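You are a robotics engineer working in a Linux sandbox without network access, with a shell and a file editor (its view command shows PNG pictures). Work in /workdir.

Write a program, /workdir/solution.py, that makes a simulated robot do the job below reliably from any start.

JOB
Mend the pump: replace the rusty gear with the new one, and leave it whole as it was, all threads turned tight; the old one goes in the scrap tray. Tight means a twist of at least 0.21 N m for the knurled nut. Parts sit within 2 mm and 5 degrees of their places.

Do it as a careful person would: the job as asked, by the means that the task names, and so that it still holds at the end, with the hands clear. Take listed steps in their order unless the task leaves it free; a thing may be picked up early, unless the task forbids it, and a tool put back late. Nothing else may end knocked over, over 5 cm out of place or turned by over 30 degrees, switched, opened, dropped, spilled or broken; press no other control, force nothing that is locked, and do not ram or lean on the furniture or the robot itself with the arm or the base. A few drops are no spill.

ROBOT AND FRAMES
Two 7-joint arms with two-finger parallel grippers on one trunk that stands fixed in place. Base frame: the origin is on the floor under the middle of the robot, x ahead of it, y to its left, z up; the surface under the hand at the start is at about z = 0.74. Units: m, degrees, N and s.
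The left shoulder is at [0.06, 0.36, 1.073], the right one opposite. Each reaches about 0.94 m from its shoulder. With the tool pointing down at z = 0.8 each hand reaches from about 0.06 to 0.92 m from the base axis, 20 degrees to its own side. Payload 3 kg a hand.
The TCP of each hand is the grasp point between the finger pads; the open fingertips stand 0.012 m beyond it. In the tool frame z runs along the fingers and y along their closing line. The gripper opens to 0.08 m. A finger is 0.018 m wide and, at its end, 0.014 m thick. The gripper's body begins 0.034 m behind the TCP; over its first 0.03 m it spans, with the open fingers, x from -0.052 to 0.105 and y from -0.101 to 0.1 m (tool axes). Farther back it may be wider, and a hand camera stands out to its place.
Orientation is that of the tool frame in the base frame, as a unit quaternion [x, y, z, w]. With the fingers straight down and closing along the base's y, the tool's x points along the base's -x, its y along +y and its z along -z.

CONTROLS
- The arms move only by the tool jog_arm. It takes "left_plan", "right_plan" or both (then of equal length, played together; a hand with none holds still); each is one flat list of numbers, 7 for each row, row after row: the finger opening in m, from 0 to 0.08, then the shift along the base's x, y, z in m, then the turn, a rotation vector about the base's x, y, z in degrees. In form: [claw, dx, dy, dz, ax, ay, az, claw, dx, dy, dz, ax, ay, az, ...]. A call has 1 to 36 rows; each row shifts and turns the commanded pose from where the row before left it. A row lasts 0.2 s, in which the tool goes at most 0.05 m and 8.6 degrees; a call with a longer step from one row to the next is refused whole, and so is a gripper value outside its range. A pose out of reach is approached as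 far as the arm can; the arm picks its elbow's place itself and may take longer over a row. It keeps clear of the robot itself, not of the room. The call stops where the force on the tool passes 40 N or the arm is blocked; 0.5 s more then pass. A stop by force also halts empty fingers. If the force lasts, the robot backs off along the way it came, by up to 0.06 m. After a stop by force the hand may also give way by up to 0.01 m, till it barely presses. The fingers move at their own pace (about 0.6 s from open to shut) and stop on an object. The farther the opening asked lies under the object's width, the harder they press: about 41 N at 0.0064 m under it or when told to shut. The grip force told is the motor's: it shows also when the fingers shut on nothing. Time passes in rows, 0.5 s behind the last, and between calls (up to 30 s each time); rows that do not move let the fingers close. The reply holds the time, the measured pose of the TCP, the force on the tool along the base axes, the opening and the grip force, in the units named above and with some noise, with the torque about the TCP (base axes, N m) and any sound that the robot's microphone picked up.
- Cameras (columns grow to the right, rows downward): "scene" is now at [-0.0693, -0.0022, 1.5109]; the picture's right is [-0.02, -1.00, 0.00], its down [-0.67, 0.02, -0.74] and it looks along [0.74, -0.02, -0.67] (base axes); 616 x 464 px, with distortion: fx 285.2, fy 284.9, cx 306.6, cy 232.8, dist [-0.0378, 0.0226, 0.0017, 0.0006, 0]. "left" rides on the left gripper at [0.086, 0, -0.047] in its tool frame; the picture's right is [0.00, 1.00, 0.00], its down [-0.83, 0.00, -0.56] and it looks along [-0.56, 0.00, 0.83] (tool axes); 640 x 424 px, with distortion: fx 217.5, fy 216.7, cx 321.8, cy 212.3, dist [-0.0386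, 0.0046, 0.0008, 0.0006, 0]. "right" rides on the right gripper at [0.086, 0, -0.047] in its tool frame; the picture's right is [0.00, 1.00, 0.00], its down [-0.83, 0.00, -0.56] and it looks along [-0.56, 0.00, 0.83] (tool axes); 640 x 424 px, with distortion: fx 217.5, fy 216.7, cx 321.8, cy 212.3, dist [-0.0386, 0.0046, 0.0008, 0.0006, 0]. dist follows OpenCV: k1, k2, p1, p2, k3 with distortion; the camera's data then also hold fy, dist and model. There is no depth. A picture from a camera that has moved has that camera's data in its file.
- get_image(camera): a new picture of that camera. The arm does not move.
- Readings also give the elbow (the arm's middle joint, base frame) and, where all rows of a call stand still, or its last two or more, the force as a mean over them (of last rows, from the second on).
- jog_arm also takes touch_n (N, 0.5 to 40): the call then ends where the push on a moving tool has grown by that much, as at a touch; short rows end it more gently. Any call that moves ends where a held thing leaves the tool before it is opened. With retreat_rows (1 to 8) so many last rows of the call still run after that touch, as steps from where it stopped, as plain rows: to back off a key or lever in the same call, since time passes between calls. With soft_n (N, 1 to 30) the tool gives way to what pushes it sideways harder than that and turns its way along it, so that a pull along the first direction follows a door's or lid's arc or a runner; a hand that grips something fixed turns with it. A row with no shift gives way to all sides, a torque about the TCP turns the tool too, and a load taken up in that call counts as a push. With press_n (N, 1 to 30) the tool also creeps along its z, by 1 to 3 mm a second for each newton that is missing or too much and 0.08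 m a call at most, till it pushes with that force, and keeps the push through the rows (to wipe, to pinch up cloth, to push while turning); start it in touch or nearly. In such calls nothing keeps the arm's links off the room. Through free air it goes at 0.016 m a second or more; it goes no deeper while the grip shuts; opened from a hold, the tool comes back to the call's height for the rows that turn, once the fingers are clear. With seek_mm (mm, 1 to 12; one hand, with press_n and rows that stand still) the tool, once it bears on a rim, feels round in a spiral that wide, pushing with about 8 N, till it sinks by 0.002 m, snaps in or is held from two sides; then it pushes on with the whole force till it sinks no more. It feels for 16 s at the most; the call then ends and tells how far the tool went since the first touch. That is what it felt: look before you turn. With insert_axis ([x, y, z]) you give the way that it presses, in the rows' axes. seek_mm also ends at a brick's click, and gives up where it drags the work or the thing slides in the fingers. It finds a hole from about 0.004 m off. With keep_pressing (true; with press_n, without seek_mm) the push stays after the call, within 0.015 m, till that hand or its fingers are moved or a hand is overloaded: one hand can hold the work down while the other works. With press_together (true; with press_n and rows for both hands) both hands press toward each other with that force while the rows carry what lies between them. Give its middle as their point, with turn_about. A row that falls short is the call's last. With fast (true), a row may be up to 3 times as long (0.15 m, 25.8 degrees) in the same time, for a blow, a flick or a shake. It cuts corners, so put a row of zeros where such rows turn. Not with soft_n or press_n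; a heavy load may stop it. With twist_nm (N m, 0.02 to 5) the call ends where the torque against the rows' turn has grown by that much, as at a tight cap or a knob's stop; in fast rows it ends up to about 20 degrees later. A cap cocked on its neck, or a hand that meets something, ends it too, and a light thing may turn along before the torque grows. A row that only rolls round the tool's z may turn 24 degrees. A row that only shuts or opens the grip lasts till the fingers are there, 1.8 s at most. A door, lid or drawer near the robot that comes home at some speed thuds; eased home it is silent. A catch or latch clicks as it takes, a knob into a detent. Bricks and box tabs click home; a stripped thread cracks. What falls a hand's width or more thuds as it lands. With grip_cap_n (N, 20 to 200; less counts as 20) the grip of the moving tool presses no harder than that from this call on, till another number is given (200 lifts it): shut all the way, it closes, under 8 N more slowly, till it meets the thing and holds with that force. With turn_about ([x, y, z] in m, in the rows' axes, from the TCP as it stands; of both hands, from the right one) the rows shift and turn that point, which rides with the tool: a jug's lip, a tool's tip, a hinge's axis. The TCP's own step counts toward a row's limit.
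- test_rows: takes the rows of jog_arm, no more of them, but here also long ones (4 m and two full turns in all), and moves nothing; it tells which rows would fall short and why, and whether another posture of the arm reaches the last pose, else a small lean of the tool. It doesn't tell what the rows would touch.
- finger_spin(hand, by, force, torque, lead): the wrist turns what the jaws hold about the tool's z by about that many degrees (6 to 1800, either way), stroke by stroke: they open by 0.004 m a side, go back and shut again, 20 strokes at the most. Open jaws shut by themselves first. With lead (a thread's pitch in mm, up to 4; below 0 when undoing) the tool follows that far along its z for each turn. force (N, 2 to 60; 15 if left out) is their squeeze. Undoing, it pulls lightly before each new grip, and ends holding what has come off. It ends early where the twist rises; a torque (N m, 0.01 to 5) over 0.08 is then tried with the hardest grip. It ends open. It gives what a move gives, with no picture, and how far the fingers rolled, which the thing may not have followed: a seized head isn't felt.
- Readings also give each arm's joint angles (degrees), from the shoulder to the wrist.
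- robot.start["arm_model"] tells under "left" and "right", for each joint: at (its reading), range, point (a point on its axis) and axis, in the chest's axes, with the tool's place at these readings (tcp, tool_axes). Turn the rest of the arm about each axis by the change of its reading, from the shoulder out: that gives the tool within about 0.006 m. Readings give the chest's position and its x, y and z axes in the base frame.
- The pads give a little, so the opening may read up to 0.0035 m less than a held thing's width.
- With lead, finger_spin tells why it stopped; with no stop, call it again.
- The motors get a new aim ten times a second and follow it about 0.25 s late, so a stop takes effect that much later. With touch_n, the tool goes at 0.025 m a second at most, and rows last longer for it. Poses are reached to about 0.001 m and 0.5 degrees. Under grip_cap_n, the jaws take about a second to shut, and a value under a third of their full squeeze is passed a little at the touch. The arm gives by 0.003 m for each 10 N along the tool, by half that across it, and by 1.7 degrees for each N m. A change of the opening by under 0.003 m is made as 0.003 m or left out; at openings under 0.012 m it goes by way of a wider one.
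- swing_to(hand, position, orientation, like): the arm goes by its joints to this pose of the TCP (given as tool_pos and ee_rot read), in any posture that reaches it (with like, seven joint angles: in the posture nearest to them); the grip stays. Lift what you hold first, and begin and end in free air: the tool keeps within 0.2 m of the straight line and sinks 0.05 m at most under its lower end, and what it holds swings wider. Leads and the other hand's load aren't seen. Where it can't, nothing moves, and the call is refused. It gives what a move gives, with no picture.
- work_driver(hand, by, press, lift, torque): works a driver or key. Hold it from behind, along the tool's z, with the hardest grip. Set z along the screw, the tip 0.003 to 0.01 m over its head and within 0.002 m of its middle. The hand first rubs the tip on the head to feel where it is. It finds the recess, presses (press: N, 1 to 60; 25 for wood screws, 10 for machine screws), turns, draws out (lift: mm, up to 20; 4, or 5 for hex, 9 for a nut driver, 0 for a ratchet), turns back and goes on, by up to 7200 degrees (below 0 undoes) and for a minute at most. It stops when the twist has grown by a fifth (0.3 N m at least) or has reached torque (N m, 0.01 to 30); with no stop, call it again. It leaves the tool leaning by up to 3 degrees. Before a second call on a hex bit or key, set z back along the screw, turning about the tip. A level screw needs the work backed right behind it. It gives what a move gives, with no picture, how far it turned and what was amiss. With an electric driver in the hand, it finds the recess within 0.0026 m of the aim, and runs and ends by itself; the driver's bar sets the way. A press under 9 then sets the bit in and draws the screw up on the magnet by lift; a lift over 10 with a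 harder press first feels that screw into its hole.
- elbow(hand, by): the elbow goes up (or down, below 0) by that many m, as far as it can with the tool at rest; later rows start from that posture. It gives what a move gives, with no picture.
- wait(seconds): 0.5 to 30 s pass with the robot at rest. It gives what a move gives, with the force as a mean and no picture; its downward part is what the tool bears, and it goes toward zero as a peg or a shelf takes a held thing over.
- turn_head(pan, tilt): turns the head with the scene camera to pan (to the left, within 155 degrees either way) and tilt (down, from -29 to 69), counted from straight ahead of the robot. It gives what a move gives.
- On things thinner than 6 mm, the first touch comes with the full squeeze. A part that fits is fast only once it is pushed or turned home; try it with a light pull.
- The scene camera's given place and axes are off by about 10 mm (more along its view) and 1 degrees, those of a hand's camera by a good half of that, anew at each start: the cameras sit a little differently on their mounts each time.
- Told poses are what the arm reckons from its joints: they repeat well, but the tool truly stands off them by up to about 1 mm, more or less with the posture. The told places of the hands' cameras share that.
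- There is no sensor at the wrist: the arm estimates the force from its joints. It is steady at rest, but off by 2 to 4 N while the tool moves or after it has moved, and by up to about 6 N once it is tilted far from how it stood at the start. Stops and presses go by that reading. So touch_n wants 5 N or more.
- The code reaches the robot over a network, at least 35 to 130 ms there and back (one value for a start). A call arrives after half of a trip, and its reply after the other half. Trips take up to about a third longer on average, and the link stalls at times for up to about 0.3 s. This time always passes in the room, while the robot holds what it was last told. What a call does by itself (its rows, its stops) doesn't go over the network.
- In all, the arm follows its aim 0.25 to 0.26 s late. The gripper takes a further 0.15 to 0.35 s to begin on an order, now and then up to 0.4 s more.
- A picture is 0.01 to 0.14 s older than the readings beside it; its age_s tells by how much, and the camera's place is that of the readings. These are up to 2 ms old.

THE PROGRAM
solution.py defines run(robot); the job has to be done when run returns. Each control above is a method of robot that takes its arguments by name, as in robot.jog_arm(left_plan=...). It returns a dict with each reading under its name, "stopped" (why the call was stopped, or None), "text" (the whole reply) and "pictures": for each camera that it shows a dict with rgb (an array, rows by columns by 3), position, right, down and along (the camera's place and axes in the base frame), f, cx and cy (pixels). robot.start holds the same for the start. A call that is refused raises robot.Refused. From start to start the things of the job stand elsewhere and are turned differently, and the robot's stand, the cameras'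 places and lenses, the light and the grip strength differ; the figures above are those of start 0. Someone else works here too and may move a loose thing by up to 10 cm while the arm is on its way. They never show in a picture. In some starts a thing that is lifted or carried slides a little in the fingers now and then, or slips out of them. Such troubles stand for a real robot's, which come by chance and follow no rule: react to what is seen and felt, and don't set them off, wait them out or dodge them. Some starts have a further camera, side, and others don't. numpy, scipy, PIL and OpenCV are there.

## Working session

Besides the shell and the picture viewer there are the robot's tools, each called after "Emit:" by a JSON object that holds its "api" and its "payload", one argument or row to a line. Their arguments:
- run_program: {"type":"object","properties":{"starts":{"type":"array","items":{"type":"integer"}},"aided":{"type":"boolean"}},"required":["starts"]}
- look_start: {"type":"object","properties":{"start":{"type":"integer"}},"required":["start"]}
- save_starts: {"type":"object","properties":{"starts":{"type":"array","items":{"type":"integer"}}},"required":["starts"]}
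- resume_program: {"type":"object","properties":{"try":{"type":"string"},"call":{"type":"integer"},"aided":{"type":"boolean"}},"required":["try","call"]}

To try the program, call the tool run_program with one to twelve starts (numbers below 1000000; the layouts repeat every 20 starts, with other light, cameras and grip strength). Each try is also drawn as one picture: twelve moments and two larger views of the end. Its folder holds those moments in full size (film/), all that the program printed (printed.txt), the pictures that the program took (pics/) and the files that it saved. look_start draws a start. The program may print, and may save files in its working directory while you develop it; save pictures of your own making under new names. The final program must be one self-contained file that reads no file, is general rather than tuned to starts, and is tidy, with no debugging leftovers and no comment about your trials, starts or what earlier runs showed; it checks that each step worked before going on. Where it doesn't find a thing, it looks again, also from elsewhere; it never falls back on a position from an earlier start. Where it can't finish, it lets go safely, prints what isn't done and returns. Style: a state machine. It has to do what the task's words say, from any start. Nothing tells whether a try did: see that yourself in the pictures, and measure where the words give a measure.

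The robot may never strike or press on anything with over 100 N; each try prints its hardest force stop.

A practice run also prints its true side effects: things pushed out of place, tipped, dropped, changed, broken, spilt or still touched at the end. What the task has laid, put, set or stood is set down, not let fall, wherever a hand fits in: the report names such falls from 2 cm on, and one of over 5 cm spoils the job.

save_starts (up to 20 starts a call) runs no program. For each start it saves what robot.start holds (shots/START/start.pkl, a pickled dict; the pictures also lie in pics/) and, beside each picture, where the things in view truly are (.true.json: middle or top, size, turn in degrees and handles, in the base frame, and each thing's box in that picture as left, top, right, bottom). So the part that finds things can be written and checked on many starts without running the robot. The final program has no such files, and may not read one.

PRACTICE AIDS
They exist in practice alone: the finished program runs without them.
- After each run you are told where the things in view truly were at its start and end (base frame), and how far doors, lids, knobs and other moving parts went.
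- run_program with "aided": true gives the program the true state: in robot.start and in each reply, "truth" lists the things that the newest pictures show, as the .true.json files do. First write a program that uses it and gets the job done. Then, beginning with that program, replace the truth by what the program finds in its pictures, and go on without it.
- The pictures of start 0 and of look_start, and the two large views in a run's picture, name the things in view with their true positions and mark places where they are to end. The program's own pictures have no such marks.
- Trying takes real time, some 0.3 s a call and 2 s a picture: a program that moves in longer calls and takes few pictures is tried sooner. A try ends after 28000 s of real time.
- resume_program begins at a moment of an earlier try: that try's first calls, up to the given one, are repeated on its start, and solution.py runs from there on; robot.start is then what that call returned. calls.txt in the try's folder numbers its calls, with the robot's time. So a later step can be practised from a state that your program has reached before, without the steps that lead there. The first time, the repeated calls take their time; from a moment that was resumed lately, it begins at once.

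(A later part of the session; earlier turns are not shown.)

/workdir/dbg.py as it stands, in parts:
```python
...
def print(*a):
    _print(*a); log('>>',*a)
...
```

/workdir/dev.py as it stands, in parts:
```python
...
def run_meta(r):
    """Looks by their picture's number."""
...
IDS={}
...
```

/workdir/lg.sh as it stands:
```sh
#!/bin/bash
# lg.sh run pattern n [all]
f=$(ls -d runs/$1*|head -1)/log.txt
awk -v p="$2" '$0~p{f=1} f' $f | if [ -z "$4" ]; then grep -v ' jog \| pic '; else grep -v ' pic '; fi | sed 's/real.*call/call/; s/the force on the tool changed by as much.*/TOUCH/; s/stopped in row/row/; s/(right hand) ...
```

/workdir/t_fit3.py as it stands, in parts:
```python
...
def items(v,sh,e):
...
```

View /tmp/v.png

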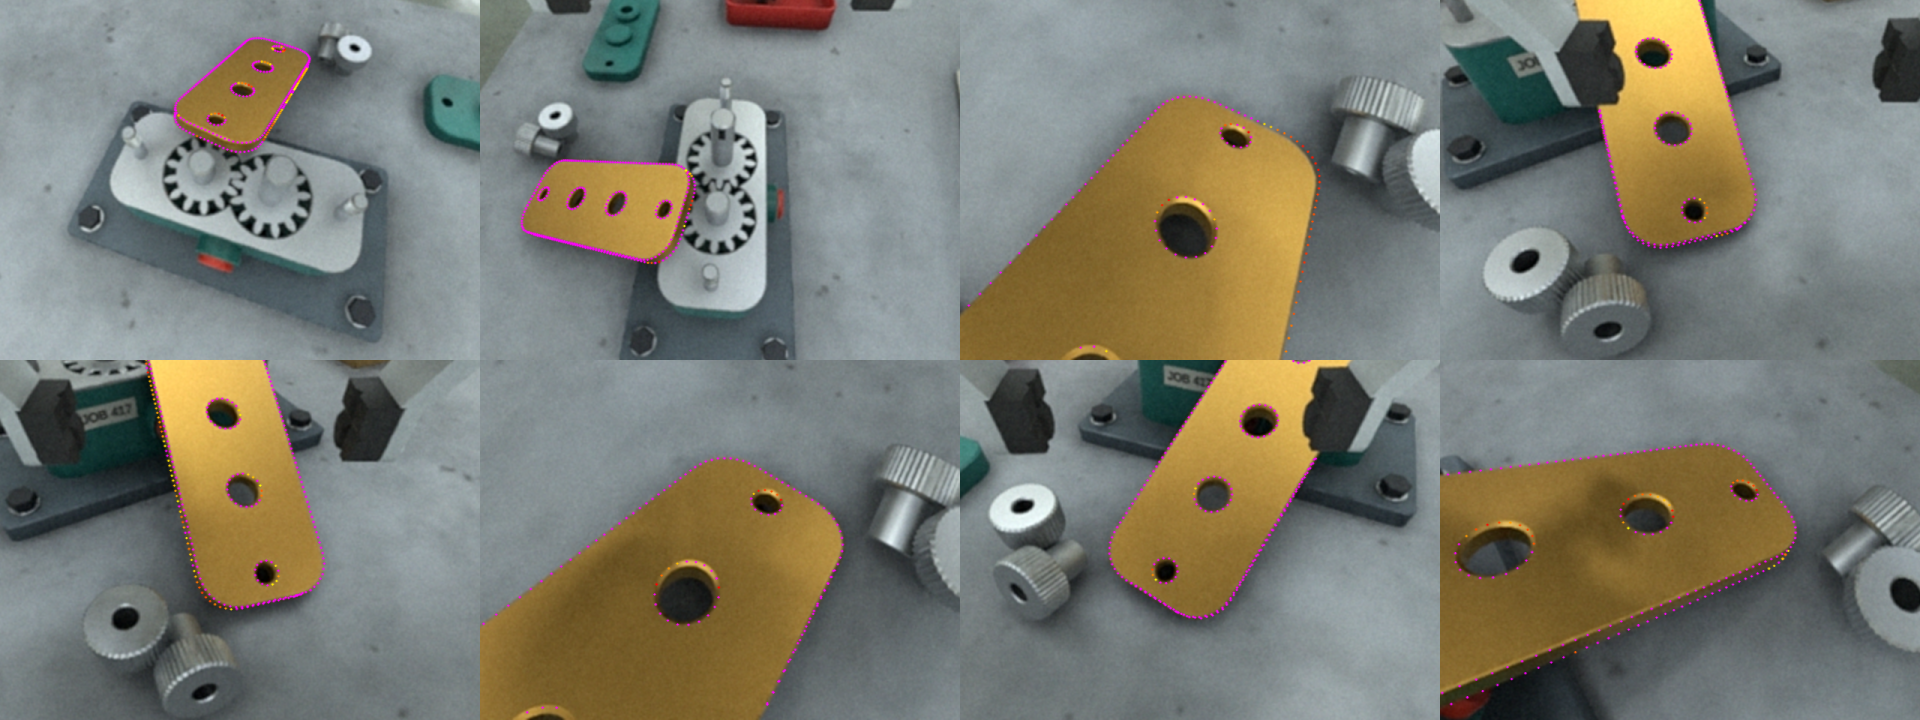

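Emit:
{"api": "run_program", "payload": {
  "starts": [0,1,2,3,7,13],
  "aided": true
}}

```text
start 0: the program ran to its end; ended at 2102 s after 731 calls; force stops 0; side effects: none; picture: runs/018_start0/film.png
truly, at the start (base frame, m): drive gear middle [0.73, 0.019, 0.798], turned -90.0 degrees; new gear middle [0.75, -0.345, 0.767], turned -123.0 degrees; wear plate middle [0.73, 0.0, 0.798], turned -90.0 degrees; pump cover middle [0.73, 0.0, 0.813], turned -90.0 degrees; knurled nut middle [0.73, 0.058, 0.832], turned -90.0 degrees; knurled nut middle [0.73, -0.058, 0.832], turned -90.0 degrees; scrap top [0.78, 0.3, 0.744], turned -90.0 degrees; gear block middle [0.79, -0.24, 0.752], turned -90.0 degrees; scrap tray middle [0.78, 0.3, 0.755], turned -90.0 degrees
truly, at the end (base frame, m): drive gear middle [0.73, 0.019, 0.799], turned -91.0 degrees; new gear middle [0.75, -0.345, 0.767], turned -123.0 degrees; wear plate middle [0.583, 0.092, 0.744], turned -90.0 degrees; pump cover middle [0.583, -0.089, 0.751], turned -90.0 degrees; knurled nut middle [0.58, -0.304, 0.756], turned -47.0 degrees; knurled nut middle [0.583, -0.231, 0.756], turned -4.0 degrees; rusty gear middle [0.73, -0.02, 0.787], turned -91.0 degrees; scrap top [0.78, 0.3, 0.744], turned -90.0 degrees
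Trouble in SURVEY: the pump does not show from close by
The right hand takes the shaft-side nut to the table.
The right hand takes the far nut to the table.
The right hand takes the cover to the table.
The right hand takes the wear plate to the table.
Trouble in LOCATE: the rusty gear is not to be found
Trouble in LOCATE: the rusty gear is not to be found
Trouble in LOCATE: the rusty gear is not to be found
Trouble in LOCATE: the rusty gear is not to be found
Trouble in LOCATE: the rusty gear is not to be found
Trouble in LOCATE: the rusty gear is not to be found
Trouble in LOCATE: the rusty gear is not to be found
Trouble in LOCATE: the rusty gear is not to be found
Trouble in LOCATE: the rusty gear is not to be found
Trouble in LOCATE: the rusty gear is not to be found
Trouble in LOCATE: the rusty gear is not to be found
Trouble in LOCATE: the rusty gear is not to be found
Trouble in LOCATE: the rusty gear is not to be found
Not done: not in place, or not tight: rusty gear, new gear, wear plate, cover, far nut, shaft-side nut

start 1: the program ran to its end; ended at 2150 s after 733 calls; force stops 0; side effects: none; picture: runs/018_start1/film.png
truly, at the start (base frame, m): drive gear middle [0.63, -0.081, 0.798], turned -90.0 degrees; new gear middle [0.666, -0.258, 0.762], turned 86.0 degrees; wear plate middle [0.63, -0.1, 0.798], turned -90.0 degrees; pump cover middle [0.63, -0.1, 0.813], turned -90.0 degrees; knurled nut middle [0.63, -0.042, 0.832], turned -90.0 degrees; knurled nut middle [0.63, -0.158, 0.832], turned -90.0 degrees; scrap top [0.68, 0.2, 0.744], turned -90.0 degrees; scrap tray middle [0.68, 0.2, 0.755], turned -90.0 degrees; gear block middle [0.739, -0.279, 0.752], turned -98.0 degrees
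truly, at the end (base frame, m): drive gear middle [0.63, -0.081, 0.799], turned -91.0 degrees; new gear middle [0.666, -0.258, 0.762], turned 86.0 degrees; wear plate middle [0.481, -0.01, 0.744], turned -90.0 degrees; pump cover middle [0.483, -0.188, 0.751], turned -90.0 degrees; knurled nut middle [0.483, -0.404, 0.756], turned 56.0 degrees; knurled nut middle [0.482, -0.331, 0.756], turned 41.0 degrees; rusty gear middle [0.63, -0.12, 0.787], turned -90.0 degrees; scrap top [0.68, 0.2, 0.744], turned -90.0 degrees
The right hand takes the shaft-side nut to the table.
The right hand takes the far nut to the table.
The right hand takes the cover to the table.
The right hand takes the wear plate to the table.
Trouble in LOCATE: the rusty gear is not to be found
Trouble in LOCATE: the rusty gear is not to be found
Trouble in LOCATE: the rusty gear is not to be found
Trouble in LOCATE: the rusty gear is not to be found
Trouble in LOCATE: the rusty gear is not to be found
Trouble in LOCATE: the rusty gear is not to be found
Trouble in LOCATE: the rusty gear is not to be found
Trouble in LOCATE: the rusty gear is not to be found
Trouble in LOCATE: the rusty gear is not to be found
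Trouble in LOCATE: the rusty gear is not to be found
Trouble in LOCATE: the rusty gear is not to be found
Trouble in LOCATE: the rusty gear is not to be found
Trouble in LOCATE: the rusty gear is not to be found
Trouble in LOCATE: the rusty gear is not to be found
Not done: not in place, or not tight: rusty gear, new gear, wear plate, cover, far nut, shaft-side nut

start 2: the program ran to its end; ended at 1611 s after 590 calls; force stops 0; side effects: none; picture: runs/018_start2/film.png
truly, at the start (base frame, m): drive gear middle [0.63, -0.081, 0.798], turned -90.0 degrees; new gear middle [0.57, -0.302, 0.767], turned 82.0 degrees; wear plate middle [0.63, -0.1, 0.798], turned -90.0 degrees; pump cover middle [0.63, -0.1, 0.813], turned -90.0 degrees; knurled nut middle [0.63, -0.042, 0.832], turned -90.0 degrees; knurled nut middle [0.63, -0.158, 0.832], turned -90.0 degrees; scrap top [0.68, 0.2, 0.744], turned -90.0 degrees; scrap tray middle [0.68, 0.2, 0.755], turned -90.0 degrees; gear block middle [0.69, -0.34, 0.752], turned -90.0 degrees; gear pump leaflet middle [0.914, -0.156, 0.873], turned -102.0 degrees
truly, at the end (base frame, m): drive gear middle [0.63, -0.081, 0.799], turned -91.0 degrees; new gear middle [0.57, -0.302, 0.767], turned 82.0 degrees; wear plate middle [0.483, -0.008, 0.744], turned -90.0 degrees; pump cover middle [0.47, -0.175, 0.751], turned -90.0 degrees; knurled nut middle [0.482, -0.403, 0.756], turned -36.0 degrees; knurled nut middle [0.446, -0.332, 0.756], turned -35.0 degrees; rusty gear middle [0.63, -0.12, 0.787], turned -90.0 degrees; scrap top [0.68, 0.2, 0.744], turned -90.0 degrees
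The right hand takes the shaft-side nut to the table.
The right hand takes the far nut to the table.
The right hand takes the cover to the table.
Trouble in CARRY: the cover does not show in the fingers
Trouble in CARRY: the cover does not show in the fingers
The right hand takes the wear plate to the table.
Trouble in CARRY: the wear plate does not show in the fingers
Trouble in CARRY: the wear plate does not show in the fingers
Trouble in LOCATE: the rusty gear is not to be found
Trouble in LOCATE: the rusty gear is not to be found
Trouble in LOCATE: the right hand does not get where it is sent
Trouble in LOCATE: the rusty gear is not to be found
Trouble in LOCATE: the rusty gear is not to be found
Trouble in LOCATE: the rusty gear is not to be found
Trouble in LOCATE: the rusty gear is not to be found
Trouble in LOCATE: the rusty gear is not to be found
Trouble in LOCATE: the rusty gear is not to be found
Trouble in LOCATE: the rusty gear is not to be found
Not done: not in place, or not tight: rusty gear, new gear, wear plate, cover, far nut, shaft-side nut

start 3: the program ran to its end; ended at 1335 s after 492 calls; force stops 0; side effects: none; picture: runs/018_start3/film.png
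truly, at the start (base frame, m): drive gear middle [0.63, -0.081, 0.798], turned -90.0 degrees; new gear middle [0.58, -0.298, 0.767], turned -177.0 degrees; wear plate middle [0.63, -0.1, 0.798], turned -90.0 degrees; pump cover middle [0.63, -0.1, 0.813], turned -90.0 degrees; knurled nut middle [0.63, -0.042, 0.832], turned -90.0 degrees; knurled nut middle [0.63, -0.158, 0.832], turned -90.0 degrees; scrap top [0.68, 0.2, 0.744], turned -90.0 degrees; scrap tray middle [0.68, 0.2, 0.755], turned -90.0 degrees; gear block middle [0.69, -0.34, 0.752], turned -90.0 degrees
truly, at the end (base frame, m): drive gear middle [0.63, -0.081, 0.799], turned -89.0 degrees; new gear middle [0.58, -0.298, 0.767], turned -177.0 degrees; wear plate middle [0.483, 0.029, 0.744], turned -90.0 degrees; pump cover middle [0.47, -0.176, 0.751], turned -90.0 degrees; knurled nut middle [0.483, -0.404, 0.756], turned -64.0 degrees; knurled nut middle [0.457, -0.333, 0.756], turned 41.0 degrees; rusty gear middle [0.63, -0.12, 0.787], turned -90.0 degrees; scrap top [0.68, 0.2, 0.744], turned -90.0 degrees; scrap tray middle [0.68, 0.2, 0.755], turned -90.0 degrees; gear block middle [0.69, -0.34, 0.752], turned -90.0 degrees
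The right hand takes the shaft-side nut to the table.
The right hand takes the far nut to the table.
The right hand takes the cover to the table.
The right hand takes the wear plate to the table.
Trouble in LOCATE: the rusty gear is not to be found
Trouble in LOCATE: the rusty gear is not to be found
Trouble in LOCATE: the rusty gear is not to be found
Trouble in LOCATE: the rusty gear is not to be found
Trouble in LOCATE: the rusty gear is not to be found
Trouble in LOCATE: the rusty gear is not to be found
Trouble in LOCATE: the rusty gear is not to be found
Trouble in LOCATE: the left hand does not get where it is sent
Trouble in LOCATE: the left hand does not get where it is sent
Trouble in LOCATE: the left hand does not get where it is sent
Trouble in LOCATE: the left hand does not get where it is sent
Trouble in LOCATE: the left hand does not get where it is sent
Trouble in LOCATE: the left hand does not get where it is sent
Trouble in LOCATE: the left hand does not get where it is sent
Not done: not in place, or not tight: rusty gear, new gear, wear plate, cover, far nut, shaft-side nut

start 7: the program ran to its end; ended at 2172 s after 766 calls; force stops 0; side effects: none; picture: runs/018_start7/film.png
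truly, at the start (base frame, m): drive gear middle [0.73, -0.081, 0.798], turned -90.0 degrees; new gear middle [0.839, -0.21, 0.767], turned -94.0 degrees; wear plate middle [0.73, -0.1, 0.798], turned -90.0 degrees; pump cover middle [0.73, -0.1, 0.813], turned -90.0 degrees; knurled nut middle [0.73, -0.042, 0.832], turned -90.0 degrees; knurled nut middle [0.73, -0.158, 0.832], turned -90.0 degrees; scrap top [0.78, 0.2, 0.744], turned -90.0 degrees; scrap tray middle [0.78, 0.2, 0.755], turned -90.0 degrees
truly, at the end (base frame, m): drive gear middle [0.73, -0.081, 0.799], turned -90.0 degrees; new gear middle [0.839, -0.21, 0.767], turned -94.0 degrees; wear plate middle [0.582, -0.008, 0.744], turned -120.0 degrees; pump cover middle [0.582, -0.188, 0.751], turned -90.0 degrees; knurled nut middle [0.583, -0.402, 0.756], turned -35.0 degrees; knurled nut middle [0.582, -0.331, 0.756], turned -35.0 degrees; rusty gear middle [0.73, -0.12, 0.787], turned -91.0 degrees; scrap top [0.78, 0.2, 0.744], turned -90.0 degrees
The right hand takes the shaft-side nut to the table.
The right hand takes the far nut to the table.
The right hand takes the cover to the table.
The right hand takes the wear plate to the table.
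Trouble in LOCATE: the rusty gear is not to be found
Trouble in LOCATE: the rusty gear is not to be found
Trouble in LOCATE: the rusty gear is not to be found
Trouble in LOCATE: the rusty gear is not to be found
Trouble in LOCATE: the rusty gear is not to be found
Trouble in LOCATE: the rusty gear is not to be found
Trouble in LOCATE: the rusty gear is not to be found
Trouble in LOCATE: the rusty gear is not to be found
Trouble in LOCATE: the rusty gear is not to be found
Trouble in LOCATE: the rusty gear is not to be found
Trouble in LOCATE: the rusty gear is not to be found
Trouble in LOCATE: the rusty gear is not to be found
Trouble in LOCATE: the rusty gear is not to be found
Trouble in LOCATE: the rusty gear is not to be found
Not done: not in place, or not tight: rusty gear, new gear, wear plate, cover, far nut, shaft-side nut

start 13: the program ran to its end; ended at 1320 s after 483 calls; force stops 0; side effects: none; picture: runs/018_start13/film.png
truly, at the start (base frame, m): drive gear middle [0.68, 0.019, 0.798], turned -90.0 degrees; new gear middle [0.798, 0.093, 0.767], turned -139.0 degrees; wear plate middle [0.68, 0.0, 0.798], turned -90.0 degrees; pump cover middle [0.68, 0.0, 0.813], turned -90.0 degrees; knurled nut middle [0.68, 0.058, 0.832], turned -90.0 degrees; knurled nut middle [0.68, -0.058, 0.832], turned -90.0 degrees; scrap top [0.73, 0.3, 0.744], turned -90.0 degrees; gear block middle [0.74, -0.24, 0.752], turned -90.0 degrees; scrap tray middle [0.73, 0.3, 0.755], turned -90.0 degrees
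truly, at the end (base frame, m): drive gear middle [0.68, 0.019, 0.798], turned -90.0 degrees; new gear middle [0.798, 0.093, 0.767], turned -139.0 degrees; wear plate middle [0.532, 0.14, 0.744], turned -90.0 degrees; pump cover middle [0.531, -0.052, 0.751], turned -90.0 degrees; knurled nut middle [0.498, -0.302, 0.752], turned 26.0 degrees; knurled nut middle [0.533, -0.184, 0.756], turned 176.0 degrees; rusty gear middle [0.68, -0.02, 0.787], turned -90.0 degrees; scrap top [0.73, 0.3, 0.744], turned -90.0 degrees; scrap tray middle [0.73, 0.3, 0.755], turned -90.0 degrees; gear block middle [0.74, -0.24, 0.752], turned -90.0 degrees; gear pump leaflet middle [0.988, -0.035, 0.873], turned -82.0 degrees
The left hand takes the shaft-side nut to the table.
The left hand takes the far nut to the table.
The left hand takes the cover to the table.
The left hand takes the wear plate to the table.
Trouble in CHOOSE: the tray is not to be found
Trouble in LOCATE: the rusty gear is not to be found
Trouble in LOCATE: the rusty gear is not to be found
Trouble in LOCATE: the right hand does not get where it is sent
Trouble in LOCATE: the right hand does not get where it is sent
Trouble in LOCATE: the right hand does not get where it is sent
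Trouble in LOCATE: the right hand does not get where it is sent
Trouble in LOCATE: the right hand does not get where it is sent
Trouble in LOCATE: the right hand does not get where it is sent
Trouble in LOCATE: the right hand does not get where it is sent
Trouble in LOCATE: the right hand does not get where it is sent
Trouble in LOCATE: the right hand does not get where it is sent
Trouble in LOCATE: the right hand does not get where it is sent
Trouble in LOCATE: the right hand does not get where it is sent
Not done: not in place, or not tight: rusty gear, new gear, wear plate, cover, far nut, shaft-side nut
```

```bash
cd /workdir; grep -h 'identify rusty' runs/018_start1/log.txt | head -5 | cut -c1-260; echo; grep -h 'identify tray\|leads tray' runs/018_start13/log.txt | head -12 | cut -c1-260; echo; ./lg.sh 018_start2 'LIFT cover' 30; echo; ./lg.sh 018_start0 'SURVEY' 12 a
```

```text
  56.8   leads tray [736.2 287.8] 0.6s
  56.8   identify tray 0.10 near [736.2 287.8 755.2] (744.0,269.7,741.2) tilt 0.4 yaw -130.8 0.46@1 0.42@1 0.35@7 3.7s  | truth-est [-14.1  30.4  -1.2] tilt 0 yaw -90.0 
 617.0   leads tray [708.2 255.8] 0.2s
 640.7   leads tray [772.2 335.8] 0.2s
 652.6   leads tray [740.2 295.8] 0.2s
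 670.6   identify tray 0.02 near [740.2 295.8 755.2] (695.1,292.3,740.3) tilt 1.8 yaw -134.9 0.61@0 0.49@1 0.27@1 1.7s  | truth-est [35.3  7.5 -0.3] tilt 0 yaw -90.0 
 670.6   leads tray [732.2 299.8] 0.2s
 682.3   leads tray [732.2 295.8] 0.2s
 698.1   leads tray [768.2 271.8] 0.2s
 708.6   leads tray [700.2 271.8] 0.2s
 724.8   leads tray [736.2 303.8] 0.2s
 735.3   leads tray [732.2 299.8] 0.2s

 408.0 == LIFT cover TABLE call 187
 410.7 == CARRY cover TABLE call 188
 415.0 anchor [ 0.3 -0.1 -0.6]
 415.0 load cover grip change [0. 0. 0.] [0. 0. 0.] (470.5,-175.3,777.6) tilt 0.2 yaw 90.0 0.08@0 0.15@3 | truth-est [ 0.5 -0.8 -5. ] tilt 0 yaw -90.0 target-miss [ 0.4 -0.1 37.5]
 415.0 >> Trouble in CARRY: the cover does not show in the fingers
 415.0 == RECOVER cover TABLE call 190
 415.0 == LIFT cover TABLE call 190
 416.6 == CARRY cover TABLE call 191
 419.1 anchor [ 0.1 -0.2 0.1]
 419.1 load cover grip change [0. 0. 0.] [0. 0. 0.] (482.0,-139.7,768.2) tilt 0.2 yaw 90.1 0.02@0 0.17@4 | truth-est [-0. -0.4 -4.6] tilt 0 yaw -90.0 target-miss [-0. -0.5 28.2]
 419.1 >> Trouble in CARRY: the cover does not show in the fingers
 419.1 == RECOVER cover TABLE call 193
 419.1 == PUT_DOWN cover TABLE call 193
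 425.7 == RELEASE cover TABLE call 195
 428.7 == LOCATE cover TABLE call 197
 438.7 identify cover 0.61 near [ 470.6 -174.6 755.6] (470.2,-175.0,739.9) tilt 0.6 yaw 90.0 0.61@1 0.1s | truth-est [-0.1 0. 0.8] tilt 0 yaw -90.0 
 438.7 == CHOOSE cover TABLE call 201
 438.7 == LOCATE wear plate TABLE call 201
 444.3 anchor [-0.1 0.2 0.6]
 448.5 anchor [-0.5 0.3 0.3]
 448.5 identify wear plate 0.84 near [630. -99.2 798.2] (629.9,-99.0,794.1) tilt 0.4 yaw 90.3 0.84@0 0.1s | truth-est [ 0.1 -1. -0.2] tilt 0 yaw -90.0 seat-miss [-0.1 0.2 -0. ]
 448.5 == CHOOSE wear plate TABLE call 205
 448.5 == PLAN wear plate TABLE call 205
 448.5 can_pass right True (629.8,-99.0,807.7) yaw 90.3 lean [-0.1 -0.4] (482.0,28.8,753.7) yaw 90.0 lean [ 0. -0.]
 448.5 >> The right hand takes the wear plate to the table.
 448.5 == GRASP wear plate TABLE call 206
 452.0 anchor [ 0.1 -0.2 -0.2]
 452.0 confirm wear plate True (629.8,-99.2,794.1) tilt 0.4 yaw 90.2 0.77@0 | truth-est [ 0.2 -0.9 -0.2] tilt 0 yaw -90.0
 461.1 == LIFT wear plate TABLE call 215
 463.9 == CARRY wear plate TABLE call 216

 0.0 == SURVEY call 4
 8.5 jog r 24 (389.4,-560.4,1060.0) yaw -0.1 lean [-0. -0.1] gap 79.9 F [-0.3 1.4 -0.7] err [-0.5 -0.3 0. ] elb 1.39 
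 12.4 jog l 16 (733.3,137.5,1038.2) yaw -11.9 lean [-0.1 -0.1] gap 79.9 F [-0.9 -0.8 -0.4] err [ 0.3 -0.6 -0.4] elb 1.3 
 15.8 jog l 13 (733.9,-1.9,904.0) yaw -21.9 lean [ 0.2 -0.2] gap 79.9 F [ 1.6 -1.2 0.7] err [ 0.9 -0. 0.4] elb 1.21 
 22.8 jog l 31 (697.9,18.2,903.6) yaw -201.8 lean [ 0.1 -0.1] gap 79.9 F [-0.8 0.6 -0.1] err [ 0.2 1.1 -0. ] elb 1.23 
 26.4 jog l 14 (698.3,17.6,903.5) yaw -150.3 lean [-0.2 0.2] gap 79.9 F [ 0.1 -1.4 0.8] err [ 0.6 0.5 -0.1] elb 1.24 
 26.4 >> Trouble in SURVEY: the pump does not show from close by
 26.4 == RECOVER call 13
 26.4 == FIND_PUMP call 13
 26.4 == SURVEY call 15
 35.2 jog l 13 (733.7,133.7,1039.0) yaw -140.8 lean [0.2 0.1] gap 79.9 F [-0.3 -2.8 2.3] err [0.4 0.3 0.1] elb 1.29 
 39.0 jog l 15 (698.6,12.6,903.9) yaw -201.8 lean [ 0. -0.4] gap 79.9 F [ 1. -1.4 0.2] err [0.4 0.1 0. ] elb 1.23 
```

```bash
cd /workdir && for s in 2 3 13; do grep -n -B4 -m1 'does not get where' runs/018_start$s/log.txt | cut -c1-250; echo; done;  grep -n -A14 -m1 'does not get where' runs/018_start3/log.txt | cut -c1-250; cat dev.py; cat t_v.py
```

```text
454- 790.9    jog r 16  (749.6,-478.0,919.8) yaw 35.1 lean [ 0.2 -0.3] gap 78.2 F [ 0.4 -0.4  1.7] err [-0.4  1.2 -0.3] elb 1.24 
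455- 790.9    pic 327 right
456- 797.3    jog r 28  (710.3,-470.2,920.1) yaw 187.7 lean [-0.4  0.4] gap 78.2 F [ 0.8 -1.1  1.1] err [-0.3  2.2 -0. ] elb 1.3 
457- 798.3    jog r 2  (710.4,-469.7,920.2) yaw 188.1 lean [-0.8  0.5] gap 78.2 F [ 0.4 -0.5  0.9] err [-0.2  2.7  0.1] elb 1.3 
458: 798.3 >> Trouble in LOCATE: the right hand does not get where it is sent

645-1301.2 == CHOOSE rusty gear TRAY real 897 cpu 108 call 476
646-1301.2 == LOCATE rusty gear TRAY real 897 cpu 108 call 476
647-1308.0    jog l 25  (557.5,-77.8,920.3) yaw -181.6 lean [-0.1 -0.2] gap 80.0 F [1.2 2.5 0.3] err [ 71.4 129.9   0.6] elb 1.11 
648-1308.8    jog l 13  (557.5,-77.8,920.5) yaw -181.6 lean [-0.1 -0.2] gap 80.0 F [1.3 2.4 0.2] err [ 71.4 129.9   0.8] elb 1.11 
649:1308.8 >> Trouble in LOCATE: the left hand does not get where it is sent

515-1069.8    pic 380 right
516-1069.8   leads rusty gear [520.2 563.8] [776.2 555.8] [912.2 563.8] [1104.2  571.8] [960.2 559.8] [828.2 555.8] 0.2s
517-1073.6    jog r 19  (580.8,66.5,920.4) yaw 161.0 lean [0.  0.1] gap 80.0 F [-0.3  0.4  0.6] err [ 48.9 -45.    0.2] elb 1.12 
518-1074.4    jog r 8  (580.1,66.9,920.0) yaw 161.0 lean [0.  0.2] gap 80.0 F [ 0.7 -0.4  0.8] err [ 48.2 -44.6  -0.2] elb 1.11 
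519:1074.4 >> Trouble in LOCATE: the right hand does not get where it is sent

649:1308.8 >> Trouble in LOCATE: the left hand does not get where it is sent
650-1308.8 == RECOVER rusty gear TRAY real 904 cpu 110 call 478
651-1308.8 == CHOOSE rusty gear TRAY real 904 cpu 110 call 478
652-1308.8 == LOCATE rusty gear TRAY real 904 cpu 110 call 478
653-1311.7    jog l 11  (557.5,-77.8,920.5) yaw -181.6 lean [-0.1 -0.2] gap 80.0 F [1.2 2.3 0.2] err [ 71.4 129.9   0.8] elb 1.11 
654-1312.7    jog l 13  (554.3,-80.9,920.7) yaw -182.1 lean [-0.5 -0.2] gap 80.0 F [1.6 2.2 0.2] err [ 68.2 126.8   1. ] elb 1.13 
655-1312.7 >> Trouble in LOCATE: the left hand does not get where it is sent
656-1312.7 == RECOVER rusty gear TRAY real 907 cpu 112 call 480
657-1312.7 == CHOOSE rusty gear TRAY real 907 cpu 112 call 480
658-1312.7 == LOCATE rusty gear TRAY real 907 cpu 112 call 480
659-1315.9    jog l 11  (554.3,-81.0,921.5) yaw -182.1 lean [-0.5 -0.2] gap 80.0 F [-0.2  1.5  0.1] err [ 68.2 126.7   1.8] elb 1.13 
660-1316.6    jog l 13  (554.4,-80.6,921.0) yaw -182.1 lean [-0.5 -0.2] gap 80.0 F [0.1 1.8 0.2] err [ 68.3 127.1   1.3] elb 1.13 
661-1316.6 >> Trouble in LOCATE: the left hand does not get where it is sent
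662-1316.6 == RECOVER rusty gear TRAY real 911 cpu 114 call 482
663-1316.6 == CHOOSE rusty gear TRAY real 911 cpu 114 call 482
# development helpers (not part of the solution)
import json,glob,pickle,os,sys,time
_ns={}
for _f in sorted(glob.glob('/workdir/src/*.py')):
    exec(compile(open(_f).read(),_f,'exec'),globals())
class _S:
    def support(self):
        """For each point, 0 to 1: whether an edge has its crest there."""
        slope = self.profile(np.array([-2.0, -0.7, 0.0, 0.7, 2.0]))
        crest = slope[:, 1:4].max(1)
        share = crest / np.maximum(slope.max(1), 1e-6)
        return crest * crest / (crest * crest + 1) * share ** 2

Trace.support=_S.support
def load_pic(png):
    d=json.load(open(png[:-4]+'.json')); d['rgb']=cv2.imread(png)[:,:,::-1].copy(); return d
def tool_of(r,h):
    T=shift(*r[h+'_tool_pos']); T[:3,:3]=Rotation.from_quat(r[h+'_ee_rot']).as_matrix(); return T
def start_of(n): return pickle.load(open(f'/workdir/shots/{n}/start.pkl','rb'))
def told(n,h):
    s=start_of(n); return inverse(tool_of(s,h))@camera_pose(s['pictures'][h])
def overlay(view,items,scale=3,pad=25,crop=True,rot=True):
    im=cv2.resize(np.clip(view.rgb[:,:,::-1],0,255).astype(np.uint8),None,fx=scale,fy=scale,interpolation=cv2.INTER_CUBIC)
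    allp=[]
    for shape,pose,*bl in items:
        t=Trace(view,shape,pose,bl[0] if bl else ()); s=t.support()
        for p,v in zip(t.pixels,s):
            q=((p+0.5)*scale-0.5)
            cv2.circle(im,(int(round(q[0]*8)),int(round(q[1]*8))),8,(0,int(255*min(1,2*v)),255 if v<0.5 else 0) if v<0.5 else (255,0,255),-1,cv2.LINE_AA,3)
        allp.append(t.pixels)
    allp=np.concatenate(allp) if allp else np.zeros((0,2))
    if crop and len(allp):
        a=np.maximum(allp.min(0)-pad,0).astype(int)*scale;b=(allp.max(0)+pad).astype(int)*scale
        im=im[a[1]:b[1],a[0]:b[0]]
    return cv2.rotate(im,cv2.ROTATE_180) if rot else im
def run_dir(r): return sorted(glob.glob(f'/workdir/runs/{r}*'))[0]
def run_meta(r):
    """Looks by their picture's number."""
    m=pickle.load(open(run_dir(r)+'/meta.pkl','rb'))
    if True:
        nums=sorted(int(os.path.basename(f).split('_')[0]) for f in glob.glob(run_dir(r)+'/pics/*.png'))
        nums=[n for n in nums if n>2]
        ids=m.pop('identify',[]); to=dict(zip(sorted(m),nums))
        IDS[r]=[(a,[to[n] for n in ns],p,o) for a,ns,p,o in ids]
        m=dict(zip(nums,[m[k] for k in sorted(m)]))
    return m
IDS={}
def run_view(r,n,meta=None):
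    m=(meta or run_meta(r))[n]; mt=Mount(m['mtold']); mt.pose=m['mount']; mt.grey=m['grey']
    v=View(load_pic(f"{run_dir(r)}/pics/{n:03d}_{m['hand']}.png"),mt,m['told'][:3,3]+m.get('offset',0),m['gap']); v.meta=m; return v
def run_bench(v):
    b=Bench(v.meta['pump'])
    for t in b.things: t.pose=v.meta['things'][t.name]
    return b
from dev import *
r=sys.argv[1]; M=run_meta(r); ims=[]
for n in map(int,sys.argv[2:]):
    v=run_view(r,n,M); b=run_bench(v); S=b.solids()
    im=overlay(v,[(s,T,[*v.hand,*[o for o in S if o[1] is not T]]) for s,T in S],scale=2,crop=False)
    cv2.putText(im,str(n),(8,30),0,1,(0,255,255),2); ims.append(im)
while len(ims)%2: ims.append(0*ims[0])
im=np.vstack([np.hstack(ims[i:i+2]) for i in range(0,len(ims),2)])
cv2.imwrite('/tmp/v.png',cv2.resize(im,None,fx=.75,fy=.75,interpolation=cv2.INTER_AREA))
```

```bash
cd /workdir && grep -n ' pic 18[5-9]\| pic 19[0-3]' runs/018_start2/log.txt; ls runs/018_start2/pics | sed -n 28,40p | tr '\n' ' '; python3 - <<'E'
from dev import *
M=run_meta('018_start2')
print([(n,m['load']) for n,m in M.items() if m['load']])
M=run_meta('018_start13'); print([(a,ns) for a,ns,p,o in IDS['018_start13'] if a=='tray'])
print(list(run_meta('018_start0'))[:12])
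E
```

```text
251: 415.0    pic 190 right
260: 419.1    pic 193 right
027_right.png 029_right.json 029_right.png 032_right.json 032_right.png 034_right.json 034_right.png 037_right.json 037_right.png 039_right.json 039_right.png 043_right.json 043_right.png [(118, 'shaft-side nut'), (122, 'shaft-side nut'), (200, 'far nut'), (203, 'far nut'), (225, 'cover'), (228, 'cover'), (255, 'wear plate'), (258, 'wear plate')]
[('tray', [27, 11, 24]), ('tray', [288, 291]), ('tray', [333, 335])]
[3, 4, 8, 11, 14, 16, 17, 18, 22, 24, 27, 30]
```

```bash
cd /workdir && python3 t_v.py 018_start2 225 228 255 258 && cp /tmp/v.png /tmp/v1.png && python3 t_v.py 018_start0 8 11 14 16 && cp /tmp/v.png /tmp/v2.png
```

```text
(no output)
```

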